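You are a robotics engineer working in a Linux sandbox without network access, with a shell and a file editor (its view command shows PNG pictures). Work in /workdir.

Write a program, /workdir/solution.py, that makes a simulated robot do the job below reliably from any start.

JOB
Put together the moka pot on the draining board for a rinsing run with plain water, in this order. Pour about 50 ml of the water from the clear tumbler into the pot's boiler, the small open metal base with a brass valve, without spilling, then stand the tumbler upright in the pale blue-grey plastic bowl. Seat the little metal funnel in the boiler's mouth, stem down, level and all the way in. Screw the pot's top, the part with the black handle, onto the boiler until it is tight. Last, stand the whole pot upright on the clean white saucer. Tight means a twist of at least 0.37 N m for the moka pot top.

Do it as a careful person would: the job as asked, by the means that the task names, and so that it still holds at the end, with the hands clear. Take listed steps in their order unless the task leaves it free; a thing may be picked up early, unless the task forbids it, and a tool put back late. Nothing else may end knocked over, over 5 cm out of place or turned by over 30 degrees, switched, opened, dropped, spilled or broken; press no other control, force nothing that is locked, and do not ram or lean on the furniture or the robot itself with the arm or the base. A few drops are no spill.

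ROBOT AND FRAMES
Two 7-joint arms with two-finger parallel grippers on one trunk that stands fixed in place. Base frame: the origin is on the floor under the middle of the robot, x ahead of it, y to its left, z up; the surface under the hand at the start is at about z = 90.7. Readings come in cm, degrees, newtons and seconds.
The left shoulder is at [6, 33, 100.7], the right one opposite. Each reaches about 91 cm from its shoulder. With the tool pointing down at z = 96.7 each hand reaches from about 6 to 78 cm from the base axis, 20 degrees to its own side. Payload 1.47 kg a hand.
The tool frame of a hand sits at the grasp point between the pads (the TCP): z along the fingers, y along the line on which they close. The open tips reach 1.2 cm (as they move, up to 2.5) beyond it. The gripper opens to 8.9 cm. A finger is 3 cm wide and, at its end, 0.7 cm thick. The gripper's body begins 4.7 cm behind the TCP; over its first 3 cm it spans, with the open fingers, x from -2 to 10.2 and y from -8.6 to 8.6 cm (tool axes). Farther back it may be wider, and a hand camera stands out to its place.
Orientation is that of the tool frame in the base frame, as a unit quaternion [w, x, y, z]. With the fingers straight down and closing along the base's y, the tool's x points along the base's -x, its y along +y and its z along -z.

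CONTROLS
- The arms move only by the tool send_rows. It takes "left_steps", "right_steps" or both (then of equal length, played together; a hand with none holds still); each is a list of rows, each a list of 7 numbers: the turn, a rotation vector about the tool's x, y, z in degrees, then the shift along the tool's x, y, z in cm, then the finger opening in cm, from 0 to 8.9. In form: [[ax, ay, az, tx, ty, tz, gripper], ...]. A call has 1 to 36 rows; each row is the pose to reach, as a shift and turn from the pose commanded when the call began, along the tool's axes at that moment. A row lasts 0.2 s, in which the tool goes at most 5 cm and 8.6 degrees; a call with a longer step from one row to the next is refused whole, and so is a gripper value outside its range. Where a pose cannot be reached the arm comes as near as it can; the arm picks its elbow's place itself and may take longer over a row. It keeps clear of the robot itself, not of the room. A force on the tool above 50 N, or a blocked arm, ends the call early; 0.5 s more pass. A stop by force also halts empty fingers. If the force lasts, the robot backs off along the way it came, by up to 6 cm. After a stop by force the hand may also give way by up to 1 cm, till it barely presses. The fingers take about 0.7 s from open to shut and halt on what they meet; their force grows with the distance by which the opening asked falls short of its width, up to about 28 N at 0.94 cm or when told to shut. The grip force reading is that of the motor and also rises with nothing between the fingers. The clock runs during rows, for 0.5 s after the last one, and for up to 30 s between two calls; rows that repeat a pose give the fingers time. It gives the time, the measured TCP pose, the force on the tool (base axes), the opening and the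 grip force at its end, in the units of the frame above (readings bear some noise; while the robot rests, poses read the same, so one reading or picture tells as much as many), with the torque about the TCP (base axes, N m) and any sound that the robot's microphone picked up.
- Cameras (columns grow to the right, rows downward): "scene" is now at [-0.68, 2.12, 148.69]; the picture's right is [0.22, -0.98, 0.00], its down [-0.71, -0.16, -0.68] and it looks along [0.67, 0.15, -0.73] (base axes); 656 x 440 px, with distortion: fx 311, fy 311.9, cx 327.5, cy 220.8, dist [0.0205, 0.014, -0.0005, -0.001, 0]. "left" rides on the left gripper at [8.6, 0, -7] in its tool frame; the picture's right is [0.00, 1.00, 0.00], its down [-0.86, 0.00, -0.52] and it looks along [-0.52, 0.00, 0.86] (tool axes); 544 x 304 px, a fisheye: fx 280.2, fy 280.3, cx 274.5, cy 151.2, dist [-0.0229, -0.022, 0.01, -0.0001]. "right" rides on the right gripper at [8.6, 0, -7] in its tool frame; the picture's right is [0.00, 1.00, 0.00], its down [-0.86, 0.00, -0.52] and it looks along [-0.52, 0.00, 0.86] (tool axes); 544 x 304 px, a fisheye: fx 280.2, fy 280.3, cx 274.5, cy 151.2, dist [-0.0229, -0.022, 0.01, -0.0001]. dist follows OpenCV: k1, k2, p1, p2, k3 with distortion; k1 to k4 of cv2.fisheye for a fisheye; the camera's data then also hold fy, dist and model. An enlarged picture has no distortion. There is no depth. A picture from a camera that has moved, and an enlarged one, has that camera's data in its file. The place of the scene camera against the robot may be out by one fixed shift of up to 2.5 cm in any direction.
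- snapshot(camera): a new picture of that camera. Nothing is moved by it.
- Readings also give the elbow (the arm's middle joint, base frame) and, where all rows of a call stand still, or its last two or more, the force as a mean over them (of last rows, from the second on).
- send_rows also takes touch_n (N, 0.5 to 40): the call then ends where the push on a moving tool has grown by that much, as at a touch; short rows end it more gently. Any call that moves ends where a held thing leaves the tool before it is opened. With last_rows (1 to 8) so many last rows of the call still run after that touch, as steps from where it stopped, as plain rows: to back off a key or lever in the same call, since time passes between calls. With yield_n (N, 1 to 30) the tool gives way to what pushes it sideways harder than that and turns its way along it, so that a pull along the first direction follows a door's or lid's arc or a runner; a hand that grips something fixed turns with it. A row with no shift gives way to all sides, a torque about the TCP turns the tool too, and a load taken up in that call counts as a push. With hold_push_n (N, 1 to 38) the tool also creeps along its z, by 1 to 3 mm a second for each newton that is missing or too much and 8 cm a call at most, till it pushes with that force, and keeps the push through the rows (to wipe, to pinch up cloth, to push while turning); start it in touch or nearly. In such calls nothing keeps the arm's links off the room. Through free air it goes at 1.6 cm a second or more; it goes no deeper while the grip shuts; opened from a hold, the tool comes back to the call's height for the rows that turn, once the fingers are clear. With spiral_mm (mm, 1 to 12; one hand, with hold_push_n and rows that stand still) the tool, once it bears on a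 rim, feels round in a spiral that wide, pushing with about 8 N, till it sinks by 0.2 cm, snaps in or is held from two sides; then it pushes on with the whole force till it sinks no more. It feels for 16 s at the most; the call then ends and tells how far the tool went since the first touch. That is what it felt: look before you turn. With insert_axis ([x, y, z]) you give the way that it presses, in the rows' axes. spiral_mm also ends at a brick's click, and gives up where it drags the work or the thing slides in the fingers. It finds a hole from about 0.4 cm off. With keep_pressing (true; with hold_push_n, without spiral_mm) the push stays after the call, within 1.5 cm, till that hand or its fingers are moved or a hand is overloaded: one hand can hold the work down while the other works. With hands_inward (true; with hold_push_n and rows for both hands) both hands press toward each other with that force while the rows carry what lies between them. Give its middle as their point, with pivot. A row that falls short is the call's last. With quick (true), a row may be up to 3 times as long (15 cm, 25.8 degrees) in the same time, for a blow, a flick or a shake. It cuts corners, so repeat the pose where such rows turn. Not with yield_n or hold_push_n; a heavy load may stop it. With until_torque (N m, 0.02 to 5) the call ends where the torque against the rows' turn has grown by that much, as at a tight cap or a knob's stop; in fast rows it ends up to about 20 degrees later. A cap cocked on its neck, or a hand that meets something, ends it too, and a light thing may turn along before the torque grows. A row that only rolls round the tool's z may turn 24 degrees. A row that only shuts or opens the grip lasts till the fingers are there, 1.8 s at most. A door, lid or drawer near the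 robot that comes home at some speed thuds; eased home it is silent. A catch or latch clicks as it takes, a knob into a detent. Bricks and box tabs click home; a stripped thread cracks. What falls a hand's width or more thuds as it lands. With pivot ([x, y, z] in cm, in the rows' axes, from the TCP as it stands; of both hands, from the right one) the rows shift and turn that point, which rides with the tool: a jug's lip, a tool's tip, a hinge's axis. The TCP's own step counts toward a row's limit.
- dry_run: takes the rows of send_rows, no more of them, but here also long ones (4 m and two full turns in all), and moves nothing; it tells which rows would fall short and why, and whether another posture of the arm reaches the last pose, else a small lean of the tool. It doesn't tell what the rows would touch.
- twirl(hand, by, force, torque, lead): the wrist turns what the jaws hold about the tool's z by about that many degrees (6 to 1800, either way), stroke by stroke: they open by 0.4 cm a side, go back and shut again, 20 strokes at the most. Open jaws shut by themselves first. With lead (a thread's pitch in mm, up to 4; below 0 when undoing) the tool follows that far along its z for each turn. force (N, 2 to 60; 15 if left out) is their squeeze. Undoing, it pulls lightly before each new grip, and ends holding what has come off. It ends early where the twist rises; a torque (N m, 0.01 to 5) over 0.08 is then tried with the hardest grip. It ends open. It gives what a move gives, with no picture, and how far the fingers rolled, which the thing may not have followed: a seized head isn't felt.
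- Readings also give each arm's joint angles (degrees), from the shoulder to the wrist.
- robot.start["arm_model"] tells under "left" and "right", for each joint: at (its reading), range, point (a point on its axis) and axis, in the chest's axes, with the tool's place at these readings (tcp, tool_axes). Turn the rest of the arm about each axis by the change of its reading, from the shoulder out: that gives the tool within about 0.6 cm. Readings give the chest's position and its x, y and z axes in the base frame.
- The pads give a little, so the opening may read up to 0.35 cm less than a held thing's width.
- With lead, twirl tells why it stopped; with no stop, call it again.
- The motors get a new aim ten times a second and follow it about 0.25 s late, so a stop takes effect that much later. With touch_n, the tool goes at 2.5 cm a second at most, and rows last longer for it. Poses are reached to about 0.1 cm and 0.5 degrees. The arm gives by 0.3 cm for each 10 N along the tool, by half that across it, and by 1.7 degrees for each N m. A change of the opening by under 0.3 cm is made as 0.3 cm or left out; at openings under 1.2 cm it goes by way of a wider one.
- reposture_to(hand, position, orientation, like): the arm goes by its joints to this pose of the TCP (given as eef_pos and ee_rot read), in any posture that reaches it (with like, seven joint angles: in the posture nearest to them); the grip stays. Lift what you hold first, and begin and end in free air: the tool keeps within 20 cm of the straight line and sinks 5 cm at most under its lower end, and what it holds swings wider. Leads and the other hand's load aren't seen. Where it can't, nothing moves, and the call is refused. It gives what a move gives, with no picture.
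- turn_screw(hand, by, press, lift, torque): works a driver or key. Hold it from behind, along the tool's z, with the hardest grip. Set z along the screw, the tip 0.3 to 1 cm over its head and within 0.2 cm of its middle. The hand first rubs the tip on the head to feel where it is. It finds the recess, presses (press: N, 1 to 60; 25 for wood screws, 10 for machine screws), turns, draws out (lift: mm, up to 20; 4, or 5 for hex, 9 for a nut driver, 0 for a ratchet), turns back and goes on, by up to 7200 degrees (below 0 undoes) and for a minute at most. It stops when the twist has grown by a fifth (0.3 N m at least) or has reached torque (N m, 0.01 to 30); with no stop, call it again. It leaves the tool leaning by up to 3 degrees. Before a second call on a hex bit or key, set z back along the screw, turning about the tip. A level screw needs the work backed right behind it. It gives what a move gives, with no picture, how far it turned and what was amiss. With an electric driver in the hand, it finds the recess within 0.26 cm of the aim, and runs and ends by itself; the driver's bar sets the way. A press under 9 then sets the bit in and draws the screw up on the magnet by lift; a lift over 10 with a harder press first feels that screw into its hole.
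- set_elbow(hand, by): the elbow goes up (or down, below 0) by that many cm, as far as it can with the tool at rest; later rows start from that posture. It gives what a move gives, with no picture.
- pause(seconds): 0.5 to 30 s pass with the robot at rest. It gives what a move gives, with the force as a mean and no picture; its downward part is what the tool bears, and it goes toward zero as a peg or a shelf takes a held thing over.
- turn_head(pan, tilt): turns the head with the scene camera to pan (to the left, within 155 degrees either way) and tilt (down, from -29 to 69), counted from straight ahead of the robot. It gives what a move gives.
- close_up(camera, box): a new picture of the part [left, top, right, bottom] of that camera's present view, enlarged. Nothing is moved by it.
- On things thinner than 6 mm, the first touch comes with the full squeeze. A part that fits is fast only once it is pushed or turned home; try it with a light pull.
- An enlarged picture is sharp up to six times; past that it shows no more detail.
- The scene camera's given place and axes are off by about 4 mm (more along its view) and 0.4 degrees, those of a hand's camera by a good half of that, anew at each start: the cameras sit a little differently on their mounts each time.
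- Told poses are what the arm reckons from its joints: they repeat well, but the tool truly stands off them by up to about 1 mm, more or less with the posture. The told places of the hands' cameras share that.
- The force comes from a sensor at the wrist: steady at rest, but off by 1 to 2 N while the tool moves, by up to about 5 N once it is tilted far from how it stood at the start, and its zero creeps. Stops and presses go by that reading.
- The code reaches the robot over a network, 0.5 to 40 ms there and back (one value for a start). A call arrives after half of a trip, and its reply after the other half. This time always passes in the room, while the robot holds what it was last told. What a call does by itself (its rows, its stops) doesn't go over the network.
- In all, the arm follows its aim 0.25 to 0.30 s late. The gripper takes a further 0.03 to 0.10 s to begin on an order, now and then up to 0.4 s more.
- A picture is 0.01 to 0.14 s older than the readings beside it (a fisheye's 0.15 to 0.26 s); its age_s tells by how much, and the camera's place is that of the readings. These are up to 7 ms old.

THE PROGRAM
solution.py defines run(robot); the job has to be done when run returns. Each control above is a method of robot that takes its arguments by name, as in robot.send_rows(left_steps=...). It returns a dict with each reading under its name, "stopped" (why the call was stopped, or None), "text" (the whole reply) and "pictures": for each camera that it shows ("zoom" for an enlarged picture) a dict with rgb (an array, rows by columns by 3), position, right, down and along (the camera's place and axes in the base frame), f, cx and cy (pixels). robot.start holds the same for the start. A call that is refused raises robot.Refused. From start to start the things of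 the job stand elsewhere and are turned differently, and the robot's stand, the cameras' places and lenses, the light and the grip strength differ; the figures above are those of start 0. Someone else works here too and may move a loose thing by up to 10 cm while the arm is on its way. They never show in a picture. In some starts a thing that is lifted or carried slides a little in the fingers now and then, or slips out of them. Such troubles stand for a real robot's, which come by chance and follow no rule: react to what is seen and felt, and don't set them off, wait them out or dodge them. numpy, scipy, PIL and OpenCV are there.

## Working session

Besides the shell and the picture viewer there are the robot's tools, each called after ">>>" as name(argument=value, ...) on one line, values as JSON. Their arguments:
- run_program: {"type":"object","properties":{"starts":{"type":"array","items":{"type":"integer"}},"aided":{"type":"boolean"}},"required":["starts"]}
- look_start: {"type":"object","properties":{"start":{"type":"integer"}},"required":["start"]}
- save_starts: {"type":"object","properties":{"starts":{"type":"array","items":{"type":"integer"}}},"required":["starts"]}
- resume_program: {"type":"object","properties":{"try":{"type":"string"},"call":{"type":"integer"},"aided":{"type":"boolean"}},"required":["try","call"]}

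Start 0 reads:
time_s: 0.0
left_eef_pos: [27.35, 16.64, 129.14]
left_ee_rot: [0.0, 0.0, 1.0, -0.001]
left_contact_force: [0.0, 0.0, 0.0]
left_torque: [0.0, 0.0, 0.0]
left_opening: 8.88
left_grip_force: 0.0
left_joint angles: [50.1, -22.8, -7.3, 81.9, -3.2, 120.5, -138.2]
left_elbow: [2.29, 38.4, 129.7]
right_eef_pos: [38.07, -9.15, 122.6]
right_ee_rot: [0.001, 0.0, 1.0, 0.0]
right_contact_force: [0.0, 0.0, 0.0]
right_torque: [0.0, 0.0, 0.0]
right_opening: 8.88
right_grip_force: 0.0
right_joint angles: [35.6, -7.2, 1.0, 81.2, 0.1, 105.9, -143.5]
right_elbow: [7.18, -31.99, 130.41]
chest position: [0.01, 0.0, 100.69]
chest axes: [[1.0, -0.0002, 0.0], [0.0002, 1.0, 0.0], [0.0, 0.0, 1.0]]
head pan, tilt: [12.6, 47.1]
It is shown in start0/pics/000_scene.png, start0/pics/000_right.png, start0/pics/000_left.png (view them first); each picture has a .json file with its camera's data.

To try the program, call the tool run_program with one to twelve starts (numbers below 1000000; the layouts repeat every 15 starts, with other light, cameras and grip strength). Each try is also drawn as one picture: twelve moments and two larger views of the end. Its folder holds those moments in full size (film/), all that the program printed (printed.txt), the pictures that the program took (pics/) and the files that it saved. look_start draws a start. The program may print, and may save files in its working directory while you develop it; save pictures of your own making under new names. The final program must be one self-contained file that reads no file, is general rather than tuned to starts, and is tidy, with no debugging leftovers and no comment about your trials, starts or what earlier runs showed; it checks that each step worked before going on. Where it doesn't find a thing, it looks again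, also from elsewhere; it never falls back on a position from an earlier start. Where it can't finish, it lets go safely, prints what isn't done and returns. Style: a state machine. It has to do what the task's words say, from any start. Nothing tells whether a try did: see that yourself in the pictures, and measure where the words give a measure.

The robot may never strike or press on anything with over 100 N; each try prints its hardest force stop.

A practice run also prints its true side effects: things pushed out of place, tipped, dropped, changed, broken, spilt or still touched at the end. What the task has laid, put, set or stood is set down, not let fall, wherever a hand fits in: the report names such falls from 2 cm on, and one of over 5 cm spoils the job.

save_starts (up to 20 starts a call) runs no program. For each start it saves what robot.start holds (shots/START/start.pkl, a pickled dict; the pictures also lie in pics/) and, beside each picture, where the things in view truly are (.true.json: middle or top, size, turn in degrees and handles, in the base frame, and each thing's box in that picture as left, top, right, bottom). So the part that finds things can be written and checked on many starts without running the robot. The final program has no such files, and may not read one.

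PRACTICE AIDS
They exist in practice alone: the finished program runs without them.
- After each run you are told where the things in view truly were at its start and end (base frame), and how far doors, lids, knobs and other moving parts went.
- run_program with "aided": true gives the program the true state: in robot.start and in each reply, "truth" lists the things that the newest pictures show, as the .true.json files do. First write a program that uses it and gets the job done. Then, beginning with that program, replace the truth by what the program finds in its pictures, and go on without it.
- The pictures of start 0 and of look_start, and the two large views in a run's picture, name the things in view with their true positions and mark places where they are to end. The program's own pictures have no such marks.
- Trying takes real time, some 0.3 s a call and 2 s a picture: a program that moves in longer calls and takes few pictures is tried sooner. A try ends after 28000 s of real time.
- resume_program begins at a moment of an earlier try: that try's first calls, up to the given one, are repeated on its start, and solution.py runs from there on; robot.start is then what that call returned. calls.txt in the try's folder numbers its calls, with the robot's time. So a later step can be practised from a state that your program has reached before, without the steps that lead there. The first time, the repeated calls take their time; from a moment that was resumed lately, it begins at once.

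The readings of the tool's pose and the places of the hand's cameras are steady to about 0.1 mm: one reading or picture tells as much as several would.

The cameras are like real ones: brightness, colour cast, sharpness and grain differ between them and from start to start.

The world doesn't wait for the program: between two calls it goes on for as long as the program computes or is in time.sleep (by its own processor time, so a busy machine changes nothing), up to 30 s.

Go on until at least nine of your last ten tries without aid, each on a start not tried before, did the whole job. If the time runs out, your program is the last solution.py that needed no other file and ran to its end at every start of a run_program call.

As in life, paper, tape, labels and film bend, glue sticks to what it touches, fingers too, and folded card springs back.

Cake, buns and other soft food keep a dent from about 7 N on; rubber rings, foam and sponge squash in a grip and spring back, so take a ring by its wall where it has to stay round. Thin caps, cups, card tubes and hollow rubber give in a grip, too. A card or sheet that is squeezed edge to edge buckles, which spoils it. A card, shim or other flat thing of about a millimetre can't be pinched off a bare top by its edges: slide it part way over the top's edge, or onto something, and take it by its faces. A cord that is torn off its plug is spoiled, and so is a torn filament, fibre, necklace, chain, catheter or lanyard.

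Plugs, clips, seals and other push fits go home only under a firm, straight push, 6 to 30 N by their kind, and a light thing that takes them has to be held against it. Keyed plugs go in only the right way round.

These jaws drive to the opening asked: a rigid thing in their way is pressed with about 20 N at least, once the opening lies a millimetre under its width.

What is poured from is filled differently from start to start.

```bash
cd /workdir; ls -laR . | head -50; cat start0/pics/*.json; nproc; free -g; python3 -c "import numpy, scipy, cv2, PIL, sys; print(sys.version, numpy.__version__, scipy.__version__, cv2.__version__)"; pip list 2>/dev/null
```

```text
.:
total 16
drwxr-xr-x  4 agent agent 4096 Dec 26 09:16 .
drwxr-xr-x 22 root  root  4096 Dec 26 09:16 ..
drwxr-xr-x  2 agent agent 4096 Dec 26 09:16 pics
drwxr-xr-x  3 agent agent 4096 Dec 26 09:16 start0

./pics:
total 8
drwxr-xr-x 2 agent agent 4096 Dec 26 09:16 .
drwxr-xr-x 4 agent agent 4096 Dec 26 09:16 ..

./start0:
total 12
drwxr-xr-x 3 agent agent 4096 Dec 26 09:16 .
drwxr-xr-x 4 agent agent 4096 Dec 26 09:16 ..
drwxr-xr-x 2 agent agent 4096 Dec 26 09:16 pics

./start0/pics:
total 992
drwxr-xr-x 2 agent agent   4096 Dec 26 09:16 .
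drwxr-xr-x 3 agent agent   4096 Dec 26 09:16 ..
-rw-r--r-- 1 agent agent    269 Jan  1  1970 000_left.json
-rw-r--r-- 1 agent agent 263928 Jan  1  1970 000_left.png
-rw-r--r-- 1 agent agent    269 Jan  1  1970 000_right.json
-rw-r--r-- 1 agent agent 238075 Jan  1  1970 000_right.png
-rw-r--r-- 1 agent agent    269 Jan  1  1970 000_scene.json
-rw-r--r-- 1 agent agent 483822 Jan  1  1970 000_scene.png
{"position": [18.72, 16.64, 136.15], "right": [-0.0008, 1.0, -0.0017], "down": [0.8546, 0.0015, 0.5193], "along": [0.5193, -0.001, -0.8546], "f": 280.2, "cx": 274.5, "cy": 151.2, "fy": 280.3, "dist": [-0.0229, -0.022, 0.01, -0.0001], "model": "fisheye", "age_s": 0.237}{"position": [29.48, -9.12, 129.66], "right": [-0.0001, 1.0, -0.0005], "down": [0.8543, 0.0003, 0.5198], "along": [0.5198, -0.0003, -0.8543], "f": 280.2, "cx": 274.5, "cy": 151.2, "fy": 280.3, "dist": [-0.0229, -0.022, 0.01, -0.0001], "model": "fisheye", "age_s": 0.24}{"position": [-0.68, 2.12, 148.69], "right": [0.2171, -0.9761, 0.0], "down": [-0.7146, -0.159, -0.6813], "along": [0.665, 0.1479, -0.732], "f": 311.0, "cx": 327.5, "cy": 220.8, "fy": 311.9, "dist": [0.0205, 0.014, -0.0005, -0.001, 0], "model": "radial", "age_s": 0.033}2
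               total        used        free      shared  buff/cache   available
Mem:               3           0           3           0           0           3
Swap:              0           0           0
3.13.15 (main, Aug  5 2026, 12:25:43) [GCC 15.3.0] 2.3.5 1.16.1 4.12.0
```

View /workdir/start0/pics/000_scene.png

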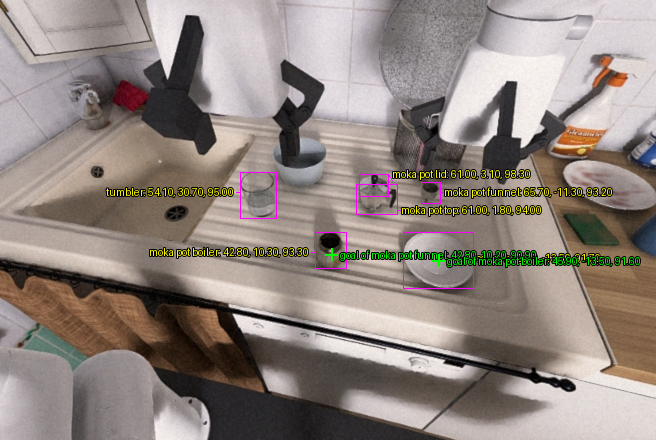

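View /workdir/start0/pics/000_right.png

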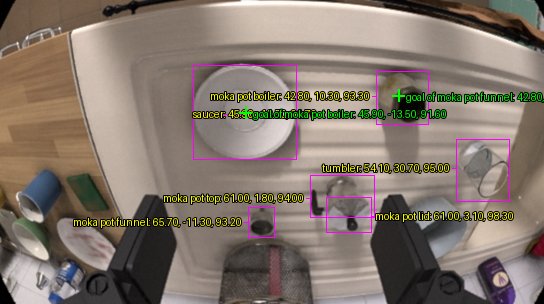

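View /workdir/start0/pics/000_left.png

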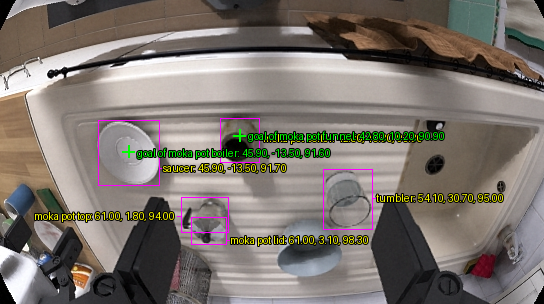

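>>> save_starts(starts=[0,1,2,3,4,5,6,7,8,9,10,11,12,13,14])

```text
shots/0: start.pkl, pics/000_scene.true.json, pics/000_right.true.json, pics/000_left.true.json
shots/1: start.pkl, pics/000_scene.true.json, pics/000_right.true.json, pics/000_left.true.json
shots/2: start.pkl, pics/000_scene.true.json, pics/000_right.true.json, pics/000_left.true.json
shots/3: start.pkl, pics/000_scene.true.json, pics/000_right.true.json, pics/000_left.true.json
shots/4: start.pkl, pics/000_scene.true.json, pics/000_right.true.json, pics/000_left.true.json
shots/5: start.pkl, pics/000_scene.true.json, pics/000_right.true.json, pics/000_left.true.json
shots/6: start.pkl, pics/000_scene.true.json, pics/000_right.true.json, pics/000_left.true.json
shots/7: start.pkl, pics/000_scene.true.json, pics/000_right.true.json, pics/000_left.true.json
shots/8: start.pkl, pics/000_scene.true.json, pics/000_right.true.json, pics/000_left.true.json
shots/9: start.pkl, pics/000_scene.true.json, pics/000_right.true.json, pics/000_left.true.json
shots/10: start.pkl, pics/000_scene.true.json, pics/000_right.true.json, pics/000_left.true.json
shots/11: start.pkl, pics/000_scene.true.json, pics/000_right.true.json, pics/000_left.true.json
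shots/12: start.pkl, pics/000_scene.true.json, pics/000_right.true.json, pics/000_left.true.json
shots/13: start.pkl, pics/000_scene.true.json, pics/000_right.true.json, pics/000_left.true.json
shots/14: start.pkl, pics/000_scene.true.json, pics/000_right.true.json, pics/000_left.true.json
```

```bash
cd /workdir; ls -R shots/0; cat shots/0/pics/000_scene.true.json; echo; python3 -c "
import pickle
d=pickle.load(open('shots/0/start.pkl','rb'))
for k,v in d.items():
    if k=='pictures':
        for c,p in v.items():
            print(c,{a:(b if a!='rgb' else b.shape) for a,b in p.items()})
    else: print(k,repr(v))
"
```

```text
shots/0:
pics
start.pkl

shots/0/pics:
000_left.json
000_left.png
000_left.true.json
000_right.json
000_right.png
000_right.true.json
000_scene.json
000_scene.png
000_scene.true.json
{"time_s": 0.0, "things": [{"name": "tumbler", "centre": [54.1, 30.7, 95.0], "size": [8.0, 7.8, 9.2], "yaw": -146.0, "tilt": 0, "foot_top_z": [90.4, 99.6], "box": [240, 172, 276, 218]}, {"name": "moka pot boiler", "centre": [42.8, 10.3, 93.3], "size": [6.9, 7.0, 5.5], "yaw": 144.0, "tilt": 0, "foot_top_z": [90.5, 96.1], "box": [315, 232, 346, 268]}, {"name": "moka pot funnel", "centre": [65.7, -11.3, 93.2], "size": [4.7, 4.5, 5.1], "yaw": -2.0, "tilt": 0, "foot_top_z": [90.7, 95.8], "box": [421, 182, 440, 203]}, {"name": "moka boiler", "top": [42.8, 10.2, 90.9], "size": [4.6, 4.6], "yaw": 144.0}, {"name": "saucer", "centre": [45.9, -13.5, 91.7], "size": [15.0, 14.8, 2.0], "yaw": -151.0, "tilt": 0, "foot_top_z": [90.6, 92.8], "box": [403, 232, 473, 288]}, {"name": "moka pot lid", "centre": [61.0, 3.1, 98.3], "handles": [[61.0, 3.1, 99.9]], "moves": "turns", "axis": [1.0, 0.0, 0.0], "pivot": [61.0, -0.8, 97.7], "now": -0.0, "shut_open": [0.0, 110.0], "box": [359, 174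, 388, 196]}, {"name": "moka pot top", "centre": [61.0, 1.8, 94.0], "size": [9.8, 7.0, 6.9], "yaw": -90.0, "tilt": 0, "foot_top_z": [90.6, 97.5], "box": [356, 184, 397, 214]}]}
stopped None
text 'time_s: 0.0\nleft_eef_pos: [27.35, 16.64, 129.14]\nleft_ee_rot: [0.0, 0.0, 1.0, -0.001]\nleft_contact_force: [0.0, 0.0, 0.0]\nleft_torque: [0.0, 0.0, 0.0]\nleft_opening: 8.88\nleft_grip_force: 0.0\nleft_joint angles: [50.1, -22.8, -7.3, 81.9, -3.2, 120.5, -138.2]\nleft_elbow: [2.29, 38.4, 129.7]\nright_eef_pos: [38.07, -9.15, 122.6]\nright_ee_rot: [0.001, 0.0, 1.0, 0.0]\nright_contact_force: [0.0, 0.0, 0.0]\nright_torque: [0.0, 0.0, 0.0]\nright_opening: 8.88\nright_grip_force: 0.0\nright_joint angles: [35.6, -7.2, 1.0, 81.2, 0.1, 105.9, -143.5]\nright_elbow: [7.18, -31.99, 130.41]\nchest position: [0.01, 0.0, 100.69]\nchest axes: [[1.0, -0.0002, 0.0], [0.0002, 1.0, 0.0], [0.0, 0.0, 1.0]]\nhead pan, tilt: [12.6, 47.1]'
time_s 0.0
left_eef_pos [27.35, 16.64, 129.14]
left_ee_rot [0.0, 0.0, 1.0, -0.001]
left_contact_force [0.0, 0.0, 0.0]
left_torque [0.0, 0.0, 0.0]
left_opening 8.88
left_grip_force 0.0
left_joint angles [50.1, -22.8, -7.3, 81.9, -3.2, 120.5, -138.2]
left_elbow [2.29, 38.4, 129.7]
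right_eef_pos [38.07, -9.15, 122.6]
right_ee_rot [0.001, 0.0, 1.0, 0.0]
right_contact_force [0.0, 0.0, 0.0]
right_torque [0.0, 0.0, 0.0]
right_opening 8.88
right_grip_force 0.0
right_joint angles [35.6, -7.2, 1.0, 81.2, 0.1, 105.9, -143.5]
right_elbow [7.18, -31.99, 130.41]
chest position [0.01, 0.0, 100.69]
chest axes [[1.0, -0.0002, 0.0], [0.0002, 1.0, 0.0], [0.0, 0.0, 1.0]]
head pan, tilt [12.6, 47.1]
scene {'position': array([ -0.68,   2.12, 148.69]), 'right': array([ 0.2171, -0.9761,  0.    ]), 'down': array([-0.7146, -0.159 , -0.6813]), 'along': array([ 0.665 ,  0.1479, -0.732 ]), 'f': 311.0, 'cx': 327.5, 'cy': 220.8, 'fy': 311.9, 'dist': array([ 0.0205,  0.014 , -0.0005, -0.001 ,  0.    ]), 'model': 'radial', 'age_s': 0.033, 'rgb': (440, 656, 3)}
right {'position': array([ 29.48,  -9.12, 129.66]), 'right': array([-1.e-04,  1.e+00, -5.e-04]), 'down': array([8.543e-01, 3.000e-04, 5.198e-01]), 'along': array([ 5.198e-01, -3.000e-04, -8.543e-01]), 'f': 280.2, 'cx': 274.5, 'cy': 151.2, 'fy': 280.3, 'dist': array([-0.0229, -0.022 ,  0.01  , -0.0001]), 'model': 'fisheye', 'age_s': 0.24, 'rgb': (304, 544, 3)}
left {'position': array([ 18.72,  16.64, 136.15]), 'right': array([-8.0e-04,  1.0e+00, -1.7e-03]), 'down': array([0.8546, 0.0015, 0.5193]), 'along': array([ 0.5193, -0.001 , -0.8546]), 'f': 280.2, 'cx': 274.5, 'cy': 151.2, 'fy': 280.3, 'dist': array([-0.0229, -0.022 ,  0.01  , -0.0001]), 'model': 'fisheye', 'age_s': 0.237, 'rgb': (304, 544, 3)}
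arm_model {'left': {'at': [50.13, -22.76, -7.26, 81.95, -3.23, 120.53, -138.17], 'range': [[-175.0, 175.0], [-116.0, 118.0], [-175.0, 175.0], [-3.0, 181.0], [-175.0, 175.0], [-95.0, 178.0], [-175.0, 175.0]], 'point': [[6.0, 33.0, 0.0], [6.0, 33.0, 0.0], [-1.27, 41.7, 27.02], [2.32, 38.44, 29.03], [21.66, 21.75, 53.13], [21.66, 21.75, 53.13], [27.34, 16.68, 43.44]], 'axis': [[0.0, 0.0, -1.0], [0.7675, 0.6411, 0.0], [0.248, -0.2969, -0.9221], [0.6866, 0.7254, -0.0489], [-0.642, 0.5733, -0.5091], [0.6663, 0.7457, -0.0005], [-0.0007, 0.0012, 1.0]], 'slides': [False, False, False, False, False, False, False], 'tcp': [27.35, 16.66, 28.46], 'tool_axes': [[-1.0, -0.0009, -0.0007], [-0.0009, 1.0, -0.0012], [0.0007, -0.0012, -1.0]]}, 'right': {'at': [35.58, -7.16, 0.96, 81.24, 0.06, 105.88, -143.47], 'range': [[-175.0, 175.0], [-116.0, 118.0], [-175.0, 175.0], [-3.0, 181.0], [-175.0, 175.0], [-95.0, 178.0], [-175.0, 175.0]], 'point': [[6.0, -33.0, 0.0], [6.0, -33.0, 0.0], [3.03, -35.12, 29.07], [7.21, -32.02, 29.73], [31.95, -13.65, 46.57], [31.95, -13.65, 46.57], [38.07, -9.13, 36.88]], 'axis': [[0.0, 0.0, 1.0], [-0.5818, 0.8133, 0.0], [-0.1014, -0.0725, 0.9922], [-0.5953, 0.8035, -0.0021], [0.7724, 0.5729, 0.2743], [-0.5955, 0.8033, -0.001], [0.0012, -0.0004, -1.0]], 'slides': [False, False, False, False, False, False, False], 'tcp': [38.09, -9.14, 21.9], 'tool_axes': [[-1.0, -0.0004, -0.0012], [-0.0004, 1.0, -0.0004], [0.0012, -0.0004, -1.0]]}}
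```

```bash
cd /workdir; python3 -c "
import pickle,json
for s in range(15):
    d=pickle.load(open(f'shots/{s}/start.pkl','rb'))
    print('---',s,d['left_eef_pos'],d['right_eef_pos'],d['chest position'],d['head pan, tilt'], d['left_ee_rot'], d['right_ee_rot'], d['pictures']['scene']['position'])
    seen={}
    for c in ['scene','left','right']:
        for t in json.load(open(f'shots/{s}/pics/000_{c}.true.json'))['things']:
            seen.setdefault(t['name'],t)
    for n,t in seen.items():
        print('  ',n,{k:v for k,v in t.items() if k not in('name','box','moves','shut_open')})
"
python3 -c "
from PIL import Image
import numpy as np
for k in range(3):
    im=Image.new('RGB',(656*2,440*3))
    for i in range(6):
        s=k*6+i
        if s<15: im.paste(Image.open(f'/workdir/shots/{s}/pics/000_scene.png'),(656*(i%2),440*(i//2)))
    im.save(f'/tmp/m{k}.png')
"
```

```text
--- 0 [27.35, 16.64, 129.14] [38.07, -9.15, 122.6] [0.01, 0.0, 100.69] [12.6, 47.1] [0.0, 0.0, 1.0, -0.001] [0.001, 0.0, 1.0, 0.0] [ -0.68   2.12 148.69]
   tumbler {'centre': [54.1, 30.7, 95.0], 'size': [8.0, 7.8, 9.2], 'yaw': -146.0, 'tilt': 0, 'foot_top_z': [90.4, 99.6]}
   moka pot boiler {'centre': [42.8, 10.3, 93.3], 'size': [6.9, 7.0, 5.5], 'yaw': 144.0, 'tilt': 0, 'foot_top_z': [90.5, 96.1]}
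   moka pot funnel {'centre': [65.7, -11.3, 93.2], 'size': [4.7, 4.5, 5.1], 'yaw': -2.0, 'tilt': 0, 'foot_top_z': [90.7, 95.8]}
   moka boiler {'top': [42.8, 10.2, 90.9], 'size': [4.6, 4.6], 'yaw': 144.0}
   saucer {'centre': [45.9, -13.5, 91.7], 'size': [15.0, 14.8, 2.0], 'yaw': -151.0, 'tilt': 0, 'foot_top_z': [90.6, 92.8]}
   moka pot lid {'centre': [61.0, 3.1, 98.3], 'handles': [[61.0, 3.1, 99.9]], 'axis': [1.0, 0.0, 0.0], 'pivot': [61.0, -0.8, 97.7], 'now': -0.0}
   moka pot top {'centre': [61.0, 1.8, 94.0], 'size': [9.8, 7.0, 6.9], 'yaw': -90.0, 'tilt': 0, 'foot_top_z': [90.6, 97.5]}
--- 1 [28.26, 27.1, 126.54] [31.76, -4.17, 117.06] [-0.0, 0.0, 100.7] [10.8, 39.7] [0.0, 0.0, 1.0, 0.0] [0.0, -0.001, 1.0, 0.0] [  0.15   1.97 150.  ]
   tumbler {'centre': [44.0, 34.7, 95.0], 'size': [8.0, 7.8, 9.2], 'yaw': 100.0, 'tilt': 0, 'foot_top_z': [90.3, 99.6]}
   moka pot boiler {'centre': [42.3, 15.7, 93.3], 'size': [6.9, 7.0, 5.5], 'yaw': 28.0, 'tilt': 0, 'foot_top_z': [90.5, 96.0]}
   moka pot funnel {'centre': [40.0, 0.5, 93.1], 'size': [4.7, 4.5, 5.1], 'yaw': -167.0, 'tilt': 0, 'foot_top_z': [90.6, 95.7]}
   moka boiler {'top': [42.3, 15.7, 90.9], 'size': [4.6, 4.6], 'yaw': 28.0}
   saucer {'centre': [54.6, -17.0, 91.7], 'size': [15.0, 14.8, 2.0], 'yaw': -155.0, 'tilt': 0, 'foot_top_z': [90.7, 92.8]}
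   moka pot lid {'centre': [56.0, 6.6, 98.2], 'handles': [[56.0, 6.6, 99.9]], 'axis': [1.0, 0.0, 0.0], 'pivot': [56.0, 2.7, 97.6], 'now': -0.0}
   moka pot top {'centre': [56.0, 5.3, 94.0], 'size': [9.8, 7.0, 6.9], 'yaw': -90.0, 'tilt': 0, 'foot_top_z': [90.5, 97.5]}
   thirteenth curtain ring {'centre': [23.1, 38.8, 83.7], 'handles': [[23.1, 38.8, 83.7]], 'axis': [0.0, 1.0, 0.0], 'now': -0.0}
--- 2 [29.93, 25.26, 121.21] [31.71, -4.41, 122.04] [-0.0, -0.01, 100.7] [16.0, 54.4] [0.0, 0.0, 1.0, 0.001] [-0.001, 0.001, 1.0, 0.0] [ -1.73   2.42 147.51]
   tumbler {'centre': [47.8, 34.3, 94.9], 'size': [8.0, 7.8, 9.2], 'yaw': -32.0, 'tilt': 0, 'foot_top_z': [90.3, 99.6]}
   moka pot boiler {'centre': [54.0, 17.6, 93.2], 'size': [6.9, 7.0, 5.5], 'yaw': 14.0, 'tilt': 0, 'foot_top_z': [90.4, 96.0]}
   moka pot funnel {'centre': [39.3, 20.2, 93.0], 'size': [4.7, 4.5, 5.1], 'yaw': 127.0, 'tilt': 0, 'foot_top_z': [90.4, 95.5]}
   moka boiler {'top': [54.0, 17.7, 90.9], 'size': [4.6, 4.6], 'yaw': 14.0}
   saucer {'centre': [49.0, -21.3, 91.7], 'size': [15.0, 14.8, 2.0], 'yaw': 85.0, 'tilt': 0, 'foot_top_z': [90.7, 92.8]}
   moka pot lid {'centre': [56.0, 1.2, 98.2], 'handles': [[56.0, 1.2, 99.9]], 'axis': [1.0, 0.0, 0.0], 'pivot': [56.0, -2.7, 97.6], 'now': -0.0}
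   moka pot top {'centre': [56.0, -0.1, 94.0], 'size': [9.8, 7.0, 6.9], 'yaw': -90.0, 'tilt': 0, 'foot_top_z': [90.5, 97.5]}
   thirteenth curtain ring {'centre': [23.2, 33.8, 83.7], 'handles': [[23.2, 33.8, 83.7]], 'axis': [0.0, 1.0, 0.0], 'now': -0.0}
   twelfth curtain ring {'centre': [23.2, 38.9, 83.7], 'handles': [[23.2, 38.9, 83.7]], 'axis': [0.0, 1.0, 0.0], 'now': 0.0}
   eleventh curtain ring {'centre': [23.2, 43.5, 83.7], 'handles': [[23.2, 43.5, 83.7]], 'axis': [0.0, 1.0, 0.0], 'now': -0.0}
--- 3 [28.43, 14.73, 127.74] [30.82, -8.69, 129.12] [0.01, -0.01, 100.69] [-7.4, 46.0] [0.0, 0.0, 1.0, 0.001] [-0.001, -0.001, 1.0, -0.001] [ -0.41  -1.27 148.88]
   tumbler {'centre': [46.5, 27.2, 95.0], 'size': [8.0, 7.8, 9.2], 'yaw': 168.0, 'tilt': 0, 'foot_top_z': [90.4, 99.6]}
   moka pot boiler {'centre': [42.3, 5.7, 93.3], 'size': [6.9, 7.0, 5.5], 'yaw': 52.0, 'tilt': 0, 'foot_top_z': [90.5, 96.1]}
   moka pot funnel {'centre': [36.6, 18.7, 93.0], 'size': [4.7, 4.5, 5.1], 'yaw': -149.0, 'tilt': 0, 'foot_top_z': [90.4, 95.5]}
   moka boiler {'top': [42.3, 5.7, 90.9], 'size': [4.6, 4.6], 'yaw': 52.0}
   saucer {'centre': [44.6, -20.9, 91.7], 'size': [15.0, 14.8, 2.0], 'yaw': -177.0, 'tilt': 0, 'foot_top_z': [90.7, 92.8]}
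   moka pot lid {'centre': [56.0, 1.0, 98.2], 'handles': [[56.0, 1.0, 99.9]], 'axis': [1.0, 0.0, 0.0], 'pivot': [56.0, -2.9, 97.6], 'now': -0.0}
   moka pot top {'centre': [56.0, -0.3, 94.0], 'size': [9.8, 7.0, 6.9], 'yaw': -90.0, 'tilt': 0, 'foot_top_z': [90.5, 97.5]}
--- 4 [35.74, 16.0, 122.04] [30.18, -10.82, 125.84] [-0.01, -0.01, 100.69] [-2.8, 40.2] [0.0, 0.0, 1.0, 0.0] [0.0, 0.001, 1.0, 0.0] [  0.28  -0.52 149.91]
   tumbler {'centre': [61.0, 25.6, 95.0], 'size': [8.0, 7.8, 9.2], 'yaw': 152.0, 'tilt': 0, 'foot_top_z': [90.3, 99.6]}
   moka pot boiler {'centre': [38.5, 7.7, 93.2], 'size': [6.9, 7.0, 5.5], 'yaw': -93.0, 'tilt': 0, 'foot_top_z': [90.5, 96.0]}
   suds bowl {'top': [55.8, 9.9, 90.9], 'size': [8.6, 8.6], 'yaw': 84.0}
   moka pot funnel {'centre': [36.6, -16.1, 93.2], 'size': [4.7, 4.5, 5.1], 'yaw': 158.0, 'tilt': 0, 'foot_top_z': [90.6, 95.7]}
   moka boiler {'top': [38.6, 7.7, 90.9], 'size': [4.6, 4.6], 'yaw': -93.0}
   saucer {'centre': [57.8, -29.6, 91.7], 'size': [15.0, 14.8, 2.0], 'yaw': -25.0, 'tilt': 0, 'foot_top_z': [90.7, 92.8]}
   small plastic bowl {'centre': [55.8, 9.9, 94.3], 'size': [14.8, 14.4, 7.6], 'yaw': 84.0, 'tilt': 0, 'foot_top_z': [90.4, 98.1]}
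   moka pot lid {'centre': [56.0, -5.5, 98.2], 'handles': [[56.0, -5.5, 99.9]], 'axis': [1.0, 0.0, 0.0], 'pivot': [56.0, -9.4, 97.7], 'now': -0.0}
   moka pot top {'centre': [56.0, -6.8, 94.0], 'size': [9.8, 7.0, 6.9], 'yaw': -90.0, 'tilt': 0, 'foot_top_z': [90.6, 97.5]}
   thirteenth curtain ring {'centre': [23.2, 28.8, 83.7], 'handles': [[23.2, 28.8, 83.7]], 'axis': [0.0, 1.0, 0.0], 'now': -0.0}
   twelfth curtain ring {'centre': [23.2, 33.9, 83.7], 'handles': [[23.2, 33.9, 83.7]], 'axis': [0.0, 1.0, 0.0], 'now': 0.0}
--- 5 [30.59, 24.38, 129.89] [38.58, -6.65, 117.1] [-0.01, -0.01, 100.7] [-0.4, 50.7] [0.0, 0.0, 1.0, -0.001] [0.0, 0.0, 1.0, -0.001] [-9.000e-01 -7.000e-02  1.481e+02]
   tumbler {'centre': [56.9, 40.2, 94.9], 'size': [8.0, 7.8, 9.2], 'yaw': -109.0, 'tilt': 0, 'foot_top_z': [90.3, 99.6]}
   moka pot boiler {'centre': [42.5, 10.6, 93.3], 'size': [6.9, 7.0, 5.5], 'yaw': -14.0, 'tilt': 0, 'foot_top_z': [90.5, 96.1]}
   moka pot funnel {'centre': [43.1, 0.9, 93.1], 'size': [4.7, 4.5, 5.1], 'yaw': 27.0, 'tilt': 0, 'foot_top_z': [90.6, 95.7]}
   moka boiler {'top': [42.5, 10.6, 90.9], 'size': [4.6, 4.6], 'yaw': -14.0}
   saucer {'centre': [57.8, -20.0, 91.7], 'size': [15.0, 14.8, 2.0], 'yaw': -139.0, 'tilt': 0, 'foot_top_z': [90.7, 92.8]}
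   moka pot lid {'centre': [58.2, -1.9, 98.3], 'handles': [[58.2, -1.9, 99.9]], 'axis': [1.0, 0.0, 0.0], 'pivot': [58.2, -5.8, 97.7], 'now': -0.0}
   moka pot top {'centre': [58.2, -3.2, 94.1], 'size': [9.8, 7.0, 6.9], 'yaw': -90.0, 'tilt': 0, 'foot_top_z': [90.6, 97.6]}
--- 6 [35.57, 16.4, 120.86] [37.11, -12.57, 120.03] [0.0, 0.01, 100.72] [7.8, 51.0] [0.0, 0.0, 1.0, -0.002] [-0.001, 0.002, 1.0, 0.001] [ -1.02   1.25 148.05]
   tumbler {'centre': [42.4, 22.0, 95.0], 'size': [8.0, 7.8, 9.2], 'yaw': 158.0, 'tilt': 0, 'foot_top_z': [90.4, 99.6]}
   moka pot boiler {'centre': [51.1, 7.9, 93.2], 'size': [6.9, 7.0, 5.5], 'yaw': 149.0, 'tilt': 0, 'foot_top_z': [90.5, 96.0]}
   moka pot funnel {'centre': [45.9, -4.1, 93.1], 'size': [4.7, 4.5, 5.1], 'yaw': 173.0, 'tilt': 0, 'foot_top_z': [90.6, 95.6]}
   moka boiler {'top': [51.1, 7.9, 90.9], 'size': [4.6, 4.6], 'yaw': 149.0}
   saucer {'centre': [45.6, -22.8, 91.7], 'size': [15.0, 14.8, 2.0], 'yaw': -63.0, 'tilt': 0, 'foot_top_z': [90.6, 92.8]}
   moka pot lid {'centre': [61.0, -8.4, 98.3], 'handles': [[61.0, -8.4, 99.9]], 'axis': [1.0, 0.0, 0.0], 'pivot': [61.0, -12.3, 97.7], 'now': -0.0}
   moka pot top {'centre': [61.0, -9.7, 94.1], 'size': [9.8, 7.0, 6.9], 'yaw': -90.0, 'tilt': 0, 'foot_top_z': [90.6, 97.5]}
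   thirteenth curtain ring {'centre': [28.2, 28.8, 83.7], 'handles': [[28.2, 28.8, 83.7]], 'axis': [0.0, 1.0, 0.0], 'now': -0.0}
   twelfth curtain ring {'centre': [28.2, 33.9, 83.7], 'handles': [[28.2, 33.9, 83.7]], 'axis': [0.0, 1.0, 0.0], 'now': 0.0}
   small plastic bowl {'centre': [67.3, 8.3, 94.3], 'size': [14.8, 14.4, 7.6], 'yaw': 150.0, 'tilt': 0, 'foot_top_z': [90.4, 98.1]}
   eleventh curtain ring {'centre': [28.2, 38.5, 83.7], 'handles': [[28.2, 38.5, 83.7]], 'axis': [0.0, 1.0, 0.0], 'now': -0.0}
--- 7 [29.91, 25.39, 123.05] [31.94, -2.68, 121.79] [-0.0, 0.01, 100.69] [1.6, 49.3] [0.0, -0.001, 1.0, 0.0] [0.0, 0.0, 1.0, 0.0] [ -0.73   0.26 148.32]
   tumbler {'centre': [40.8, 30.0, 95.0], 'size': [8.0, 7.8, 9.2], 'yaw': -163.0, 'tilt': 0, 'foot_top_z': [90.3, 99.6]}
   moka pot boiler {'centre': [39.3, 17.8, 93.2], 'size': [6.9, 7.0, 5.5], 'yaw': 41.0, 'tilt': 0, 'foot_top_z': [90.4, 96.0]}
   moka pot funnel {'centre': [50.0, 11.6, 93.0], 'size': [4.7, 4.5, 5.1], 'yaw': 103.0, 'tilt': 0, 'foot_top_z': [90.5, 95.6]}
   moka boiler {'top': [39.3, 17.8, 90.9], 'size': [4.6, 4.6], 'yaw': 41.0}
   saucer {'centre': [46.1, -21.0, 91.7], 'size': [15.0, 14.8, 2.0], 'yaw': 15.0, 'tilt': 0, 'foot_top_z': [90.7, 92.8]}
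   moka pot lid {'centre': [56.0, 1.9, 98.2], 'handles': [[56.0, 1.9, 99.9]], 'axis': [1.0, 0.0, 0.0], 'pivot': [56.0, -2.0, 97.6], 'now': -0.0}
   moka pot top {'centre': [56.0, 0.6, 94.0], 'size': [9.8, 7.0, 6.9], 'yaw': -90.0, 'tilt': 0, 'foot_top_z': [90.5, 97.5]}
   thirteenth curtain ring {'centre': [23.1, 33.8, 83.7], 'handles': [[23.1, 33.8, 83.7]], 'axis': [0.0, 1.0, 0.0], 'now': -0.0}
   twelfth curtain ring {'centre': [23.1, 38.9, 83.7], 'handles': [[23.1, 38.9, 83.7]], 'axis': [0.0, 1.0, 0.0], 'now': 0.0}
   eleventh curtain ring {'centre': [23.1, 43.5, 83.7], 'handles': [[23.1, 43.5, 83.7]], 'axis': [0.0, 1.0, 0.0], 'now': -0.0}
--- 8 [32.65, 21.63, 119.52] [31.55, -5.41, 124.05] [0.02, -0.01, 100.7] [-5.4, 55.5] [0.0, 0.0, 1.0, 0.0] [0.0, -0.001, 1.0, 0.0] [ -1.59  -0.81 147.34]
   tumbler {'centre': [56.6, 11.4, 95.1], 'size': [8.0, 7.8, 9.2], 'yaw': 128.0, 'tilt': 0, 'foot_top_z': [90.5, 99.7]}
   moka pot boiler {'centre': [41.1, 8.7, 93.3], 'size': [6.9, 7.0, 5.5], 'yaw': 76.0, 'tilt': 0, 'foot_top_z': [90.5, 96.0]}
   moka pot funnel {'centre': [44.9, 21.5, 93.0], 'size': [4.7, 4.5, 5.1], 'yaw': -57.0, 'tilt': 0, 'foot_top_z': [90.4, 95.5]}
   moka boiler {'top': [41.0, 8.7, 90.9], 'size': [4.6, 4.6], 'yaw': 76.0}
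   saucer {'centre': [42.2, -7.2, 91.6], 'size': [15.0, 14.8, 2.0], 'yaw': 80.0, 'tilt': 0, 'foot_top_z': [90.6, 92.7]}
   moka pot lid {'centre': [56.0, -2.3, 98.3], 'handles': [[56.0, -2.3, 99.9]], 'axis': [1.0, 0.0, 0.0], 'pivot': [56.0, -6.2, 97.7], 'now': -0.0}
   moka pot top {'centre': [56.0, -3.6, 94.1], 'size': [9.8, 7.0, 6.9], 'yaw': -90.0, 'tilt': 0, 'foot_top_z': [90.6, 97.5]}
   thirteenth curtain ring {'centre': [23.2, 33.8, 83.7], 'handles': [[23.2, 33.8, 83.7]], 'axis': [0.0, 1.0, 0.0], 'now': -0.0}
   small plastic bowl {'centre': [61.1, 27.5, 94.2], 'size': [14.8, 14.4, 7.6], 'yaw': -102.0, 'tilt': 0, 'foot_top_z': [90.3, 98.0]}
   twelfth curtain ring {'centre': [23.2, 38.9, 83.7], 'handles': [[23.2, 38.9, 83.7]], 'axis': [0.0, 1.0, 0.0], 'now': 0.0}
   eleventh curtain ring {'centre': [23.2, 43.5, 83.7], 'handles': [[23.2, 43.5, 83.7]], 'axis': [0.0, 1.0, 0.0], 'now': -0.0}
--- 9 [31.47, 23.23, 127.95] [30.82, -8.7, 129.29] [0.01, 0.01, 100.7] [-9.5, 47.6] [0.001, 0.001, 1.0, 0.0] [0.0, 0.0, 1.0, 0.0] [ -0.64  -1.59 148.6 ]
   tumbler {'centre': [47.4, 27.7, 95.0], 'size': [8.0, 7.8, 9.2], 'yaw': 103.0, 'tilt': 0, 'foot_top_z': [90.4, 99.6]}
   moka pot boiler {'centre': [60.9, 13.2, 93.2], 'size': [6.9, 7.0, 5.5], 'yaw': 54.0, 'tilt': 0, 'foot_top_z': [90.5, 96.0]}
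   moka pot funnel {'centre': [49.3, 9.6, 93.0], 'size': [4.7, 4.5, 5.1], 'yaw': 178.0, 'tilt': 0, 'foot_top_z': [90.5, 95.6]}
   moka boiler {'top': [60.9, 13.2, 90.9], 'size': [4.6, 4.6], 'yaw': 54.0}
   saucer {'centre': [68.0, -22.3, 91.7], 'size': [15.0, 14.8, 2.0], 'yaw': -95.0, 'tilt': 0, 'foot_top_z': [90.7, 92.8]}
--- 10 [35.81, 15.83, 123.84] [29.47, -12.61, 128.73] [-0.02, 0.02, 100.68] [-10.9, 57.4] [0.0, 0.0, 1.0, 0.0] [0.0, 0.0, 1.0, -0.002] [ -1.98  -1.58 147.05]
   tumbler {'centre': [48.5, 17.0, 95.0], 'size': [8.0, 7.8, 9.2], 'yaw': 75.0, 'tilt': 0, 'foot_top_z': [90.4, 99.7]}
   moka pot boiler {'centre': [38.5, 5.3, 93.3], 'size': [6.9, 7.0, 5.5], 'yaw': 48.0, 'tilt': 0, 'foot_top_z': [90.5, 96.0]}
   moka pot funnel {'centre': [39.4, -14.8, 93.2], 'size': [4.7, 4.5, 5.1], 'yaw': -138.0, 'tilt': 0, 'foot_top_z': [90.6, 95.7]}
   moka boiler {'top': [38.5, 5.3, 90.9], 'size': [4.6, 4.6], 'yaw': 48.0}
   saucer {'centre': [48.8, -28.6, 91.7], 'size': [15.0, 14.8, 2.0], 'yaw': 165.0, 'tilt': 0, 'foot_top_z': [90.7, 92.8]}
   moka pot lid {'centre': [50.7, -11.9, 98.3], 'handles': [[50.7, -11.9, 99.9]], 'axis': [1.0, 0.0, 0.0], 'pivot': [50.7, -15.8, 97.7], 'now': -0.0}
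   moka pot top {'centre': [50.7, -13.2, 94.1], 'size': [9.8, 7.0, 6.9], 'yaw': -90.0, 'tilt': 0, 'foot_top_z': [90.6, 97.6]}
   thirteenth curtain ring {'centre': [23.2, 28.8, 83.7], 'handles': [[23.2, 28.8, 83.7]], 'axis': [0.0, 1.0, 0.0], 'now': -0.0}
   small plastic bowl {'centre': [68.1, 9.3, 94.3], 'size': [14.8, 14.4, 7.6], 'yaw': 164.0, 'tilt': 0, 'foot_top_z': [90.4, 98.1]}
--- 11 [33.74, 19.89, 120.33] [37.85, -9.89, 120.09] [0.02, 0.0, 100.69] [0.7, 41.1] [0.0, 0.001, 1.0, 0.0] [0.0, 0.0, 1.0, 0.0] [2.0000e-01 1.2000e-01 1.4974e+02]
   tumbler {'centre': [50.5, 38.6, 94.9], 'size': [8.0, 7.8, 9.2], 'yaw': -95.0, 'tilt': 0, 'foot_top_z': [90.3, 99.6]}
   moka pot boiler {'centre': [47.7, 12.9, 93.3], 'size': [6.9, 7.0, 5.5], 'yaw': 5.0, 'tilt': 0, 'foot_top_z': [90.5, 96.0]}
   moka pot funnel {'centre': [42.0, 0.2, 93.1], 'size': [4.7, 4.5, 5.1], 'yaw': -73.0, 'tilt': 0, 'foot_top_z': [90.6, 95.7]}
   moka boiler {'top': [47.7, 12.9, 90.9], 'size': [4.6, 4.6], 'yaw': 5.0}
   saucer {'centre': [59.8, -17.7, 91.7], 'size': [15.0, 14.8, 2.0], 'yaw': -110.0, 'tilt': 0, 'foot_top_z': [90.7, 92.8]}
   moka pot lid {'centre': [61.0, 4.7, 98.2], 'handles': [[61.0, 4.7, 99.9]], 'axis': [1.0, 0.0, 0.0], 'pivot': [61.0, 0.8, 97.6], 'now': -0.0}
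   moka pot top {'centre': [61.0, 3.4, 94.0], 'size': [9.8, 7.0, 6.9], 'yaw': -90.0, 'tilt': 0, 'foot_top_z': [90.6, 97.5]}
   thirteenth curtain ring {'centre': [28.2, 38.8, 83.7], 'handles': [[28.2, 38.8, 83.7]], 'axis': [0.0, 1.0, 0.0], 'now': -0.0}
   twelfth curtain ring {'centre': [28.2, 43.9, 83.7], 'handles': [[28.2, 43.9, 83.7]], 'axis': [0.0, 1.0, 0.0], 'now': 0.0}
--- 12 [34.19, 19.07, 124.04] [31.25, -7.09, 126.41] [-0.01, -0.01, 100.69] [-10.0, 58.6] [0.0, 0.0, 1.0, 0.0] [0.0, 0.0, 1.0, 0.0] [ -2.13  -1.43 146.88]
   tumbler {'centre': [42.2, 30.9, 95.0], 'size': [8.0, 7.8, 9.2], 'yaw': -177.0, 'tilt': 0, 'foot_top_z': [90.3, 99.6]}
   moka pot boiler {'centre': [51.5, 8.3, 93.3], 'size': [6.9, 7.0, 5.5], 'yaw': -118.0, 'tilt': 0, 'foot_top_z': [90.5, 96.1]}
   moka pot funnel {'centre': [49.4, -4.1, 93.1], 'size': [4.7, 4.5, 5.1], 'yaw': -114.0, 'tilt': 0, 'foot_top_z': [90.6, 95.7]}
   moka boiler {'top': [51.6, 8.3, 90.9], 'size': [4.6, 4.6], 'yaw': -118.0}
   saucer {'centre': [53.2, -25.6, 91.7], 'size': [15.0, 14.8, 2.0], 'yaw': 41.0, 'tilt': 0, 'foot_top_z': [90.7, 92.8]}
   moka pot lid {'centre': [58.2, -6.9, 98.3], 'handles': [[58.2, -6.9, 99.9]], 'axis': [1.0, 0.0, 0.0], 'pivot': [58.2, -10.8, 97.7], 'now': -0.0}
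   moka pot top {'centre': [58.2, -8.2, 94.1], 'size': [9.8, 7.0, 6.9], 'yaw': -90.0, 'tilt': 0, 'foot_top_z': [90.6, 97.6]}
   thirteenth curtain ring {'centre': [28.1, 33.8, 83.7], 'handles': [[28.1, 33.8, 83.7]], 'axis': [0.0, 1.0, 0.0], 'now': -0.0}
--- 13 [35.86, 15.67, 125.69] [28.18, -15.09, 128.27] [0.0, 0.0, 100.71] [-9.4, 41.4] [0.0, 0.001, 1.0, 0.0] [0.001, 0.0, 1.0, -0.001] [ 3.0000e-02 -1.7000e+00  1.4968e+02]
   tumbler {'centre': [46.6, 25.6, 95.0], 'size': [8.0, 7.8, 9.2], 'yaw': -89.0, 'tilt': 0, 'foot_top_z': [90.3, 99.6]}
   moka pot boiler {'centre': [38.3, -4.6, 93.3], 'size': [6.9, 7.0, 5.5], 'yaw': -10.0, 'tilt': 0, 'foot_top_z': [90.5, 96.1]}
   suds bowl {'top': [61.9, 26.2, 90.8], 'size': [8.6, 8.6], 'yaw': -30.0}
   moka pot funnel {'centre': [56.7, -3.3, 93.1], 'size': [4.7, 4.5, 5.1], 'yaw': -118.0, 'tilt': 0, 'foot_top_z': [90.5, 95.6]}
   moka boiler {'top': [38.3, -4.6, 91.0], 'size': [4.6, 4.6], 'yaw': -10.0}
   saucer {'centre': [54.3, -30.9, 91.8], 'size': [15.0, 14.8, 2.0], 'yaw': -6.0, 'tilt': 0, 'foot_top_z': [90.7, 92.8]}
   moka pot lid {'centre': [52.6, -11.9, 98.3], 'handles': [[52.6, -11.9, 99.9]], 'axis': [1.0, 0.0, 0.0], 'pivot': [52.6, -15.8, 97.7], 'now': -0.0}
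   moka pot top {'centre': [52.6, -13.2, 94.1], 'size': [9.8, 7.0, 6.9], 'yaw': -90.0, 'tilt': 0, 'foot_top_z': [90.6, 97.6]}
   small plastic bowl {'centre': [61.9, 26.2, 94.1], 'size': [14.8, 14.4, 7.6], 'yaw': -30.0, 'tilt': 0, 'foot_top_z': [90.3, 98.0]}
--- 14 [35.57, 16.39, 119.84] [34.83, -17.86, 119.35] [-0.01, -0.01, 100.7] [-9.2, 42.7] [0.0, 0.0, 1.0, 0.0] [0.0, 0.0, 1.0, 0.0] [-9.0000e-02 -1.6400e+00  1.4946e+02]
   tumbler {'centre': [45.7, 26.8, 95.0], 'size': [8.0, 7.8, 9.2], 'yaw': -52.0, 'tilt': 0, 'foot_top_z': [90.3, 99.6]}
   moka pot boiler {'centre': [50.2, -14.3, 93.4], 'size': [6.9, 7.0, 5.5], 'yaw': -88.0, 'tilt': 0, 'foot_top_z': [90.6, 96.2]}
   moka pot funnel {'centre': [53.0, 10.6, 93.0], 'size': [4.7, 4.5, 5.1], 'yaw': -22.0, 'tilt': 0, 'foot_top_z': [90.5, 95.5]}
   moka boiler {'top': [50.3, -14.3, 91.0], 'size': [4.6, 4.6], 'yaw': -88.0}
   saucer {'centre': [51.9, -29.6, 91.7], 'size': [15.0, 14.8, 2.0], 'yaw': 126.0, 'tilt': 0, 'foot_top_z': [90.7, 92.8]}
   moka pot lid {'centre': [61.0, -6.6, 98.3], 'handles': [[61.0, -6.6, 99.9]], 'axis': [1.0, 0.0, 0.0], 'pivot': [61.0, -10.5, 97.7], 'now': -0.0}
   moka pot top {'centre': [61.0, -7.9, 94.0], 'size': [9.8, 7.0, 6.9], 'yaw': -90.0, 'tilt': 0, 'foot_top_z': [90.6, 97.5]}
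   thirteenth curtain ring {'centre': [28.2, 28.8, 83.7], 'handles': [[28.2, 28.8, 83.7]], 'axis': [0.0, 1.0, 0.0], 'now': -0.0}
   twelfth curtain ring {'centre': [28.2, 33.9, 83.7], 'handles': [[28.2, 33.9, 83.7]], 'axis': [0.0, 1.0, 0.0], 'now': 0.0}
   eleventh curtain ring {'centre': [28.2, 38.5, 83.7], 'handles': [[28.2, 38.5, 83.7]], 'axis': [0.0, 1.0, 0.0], 'now': -0.0}
```

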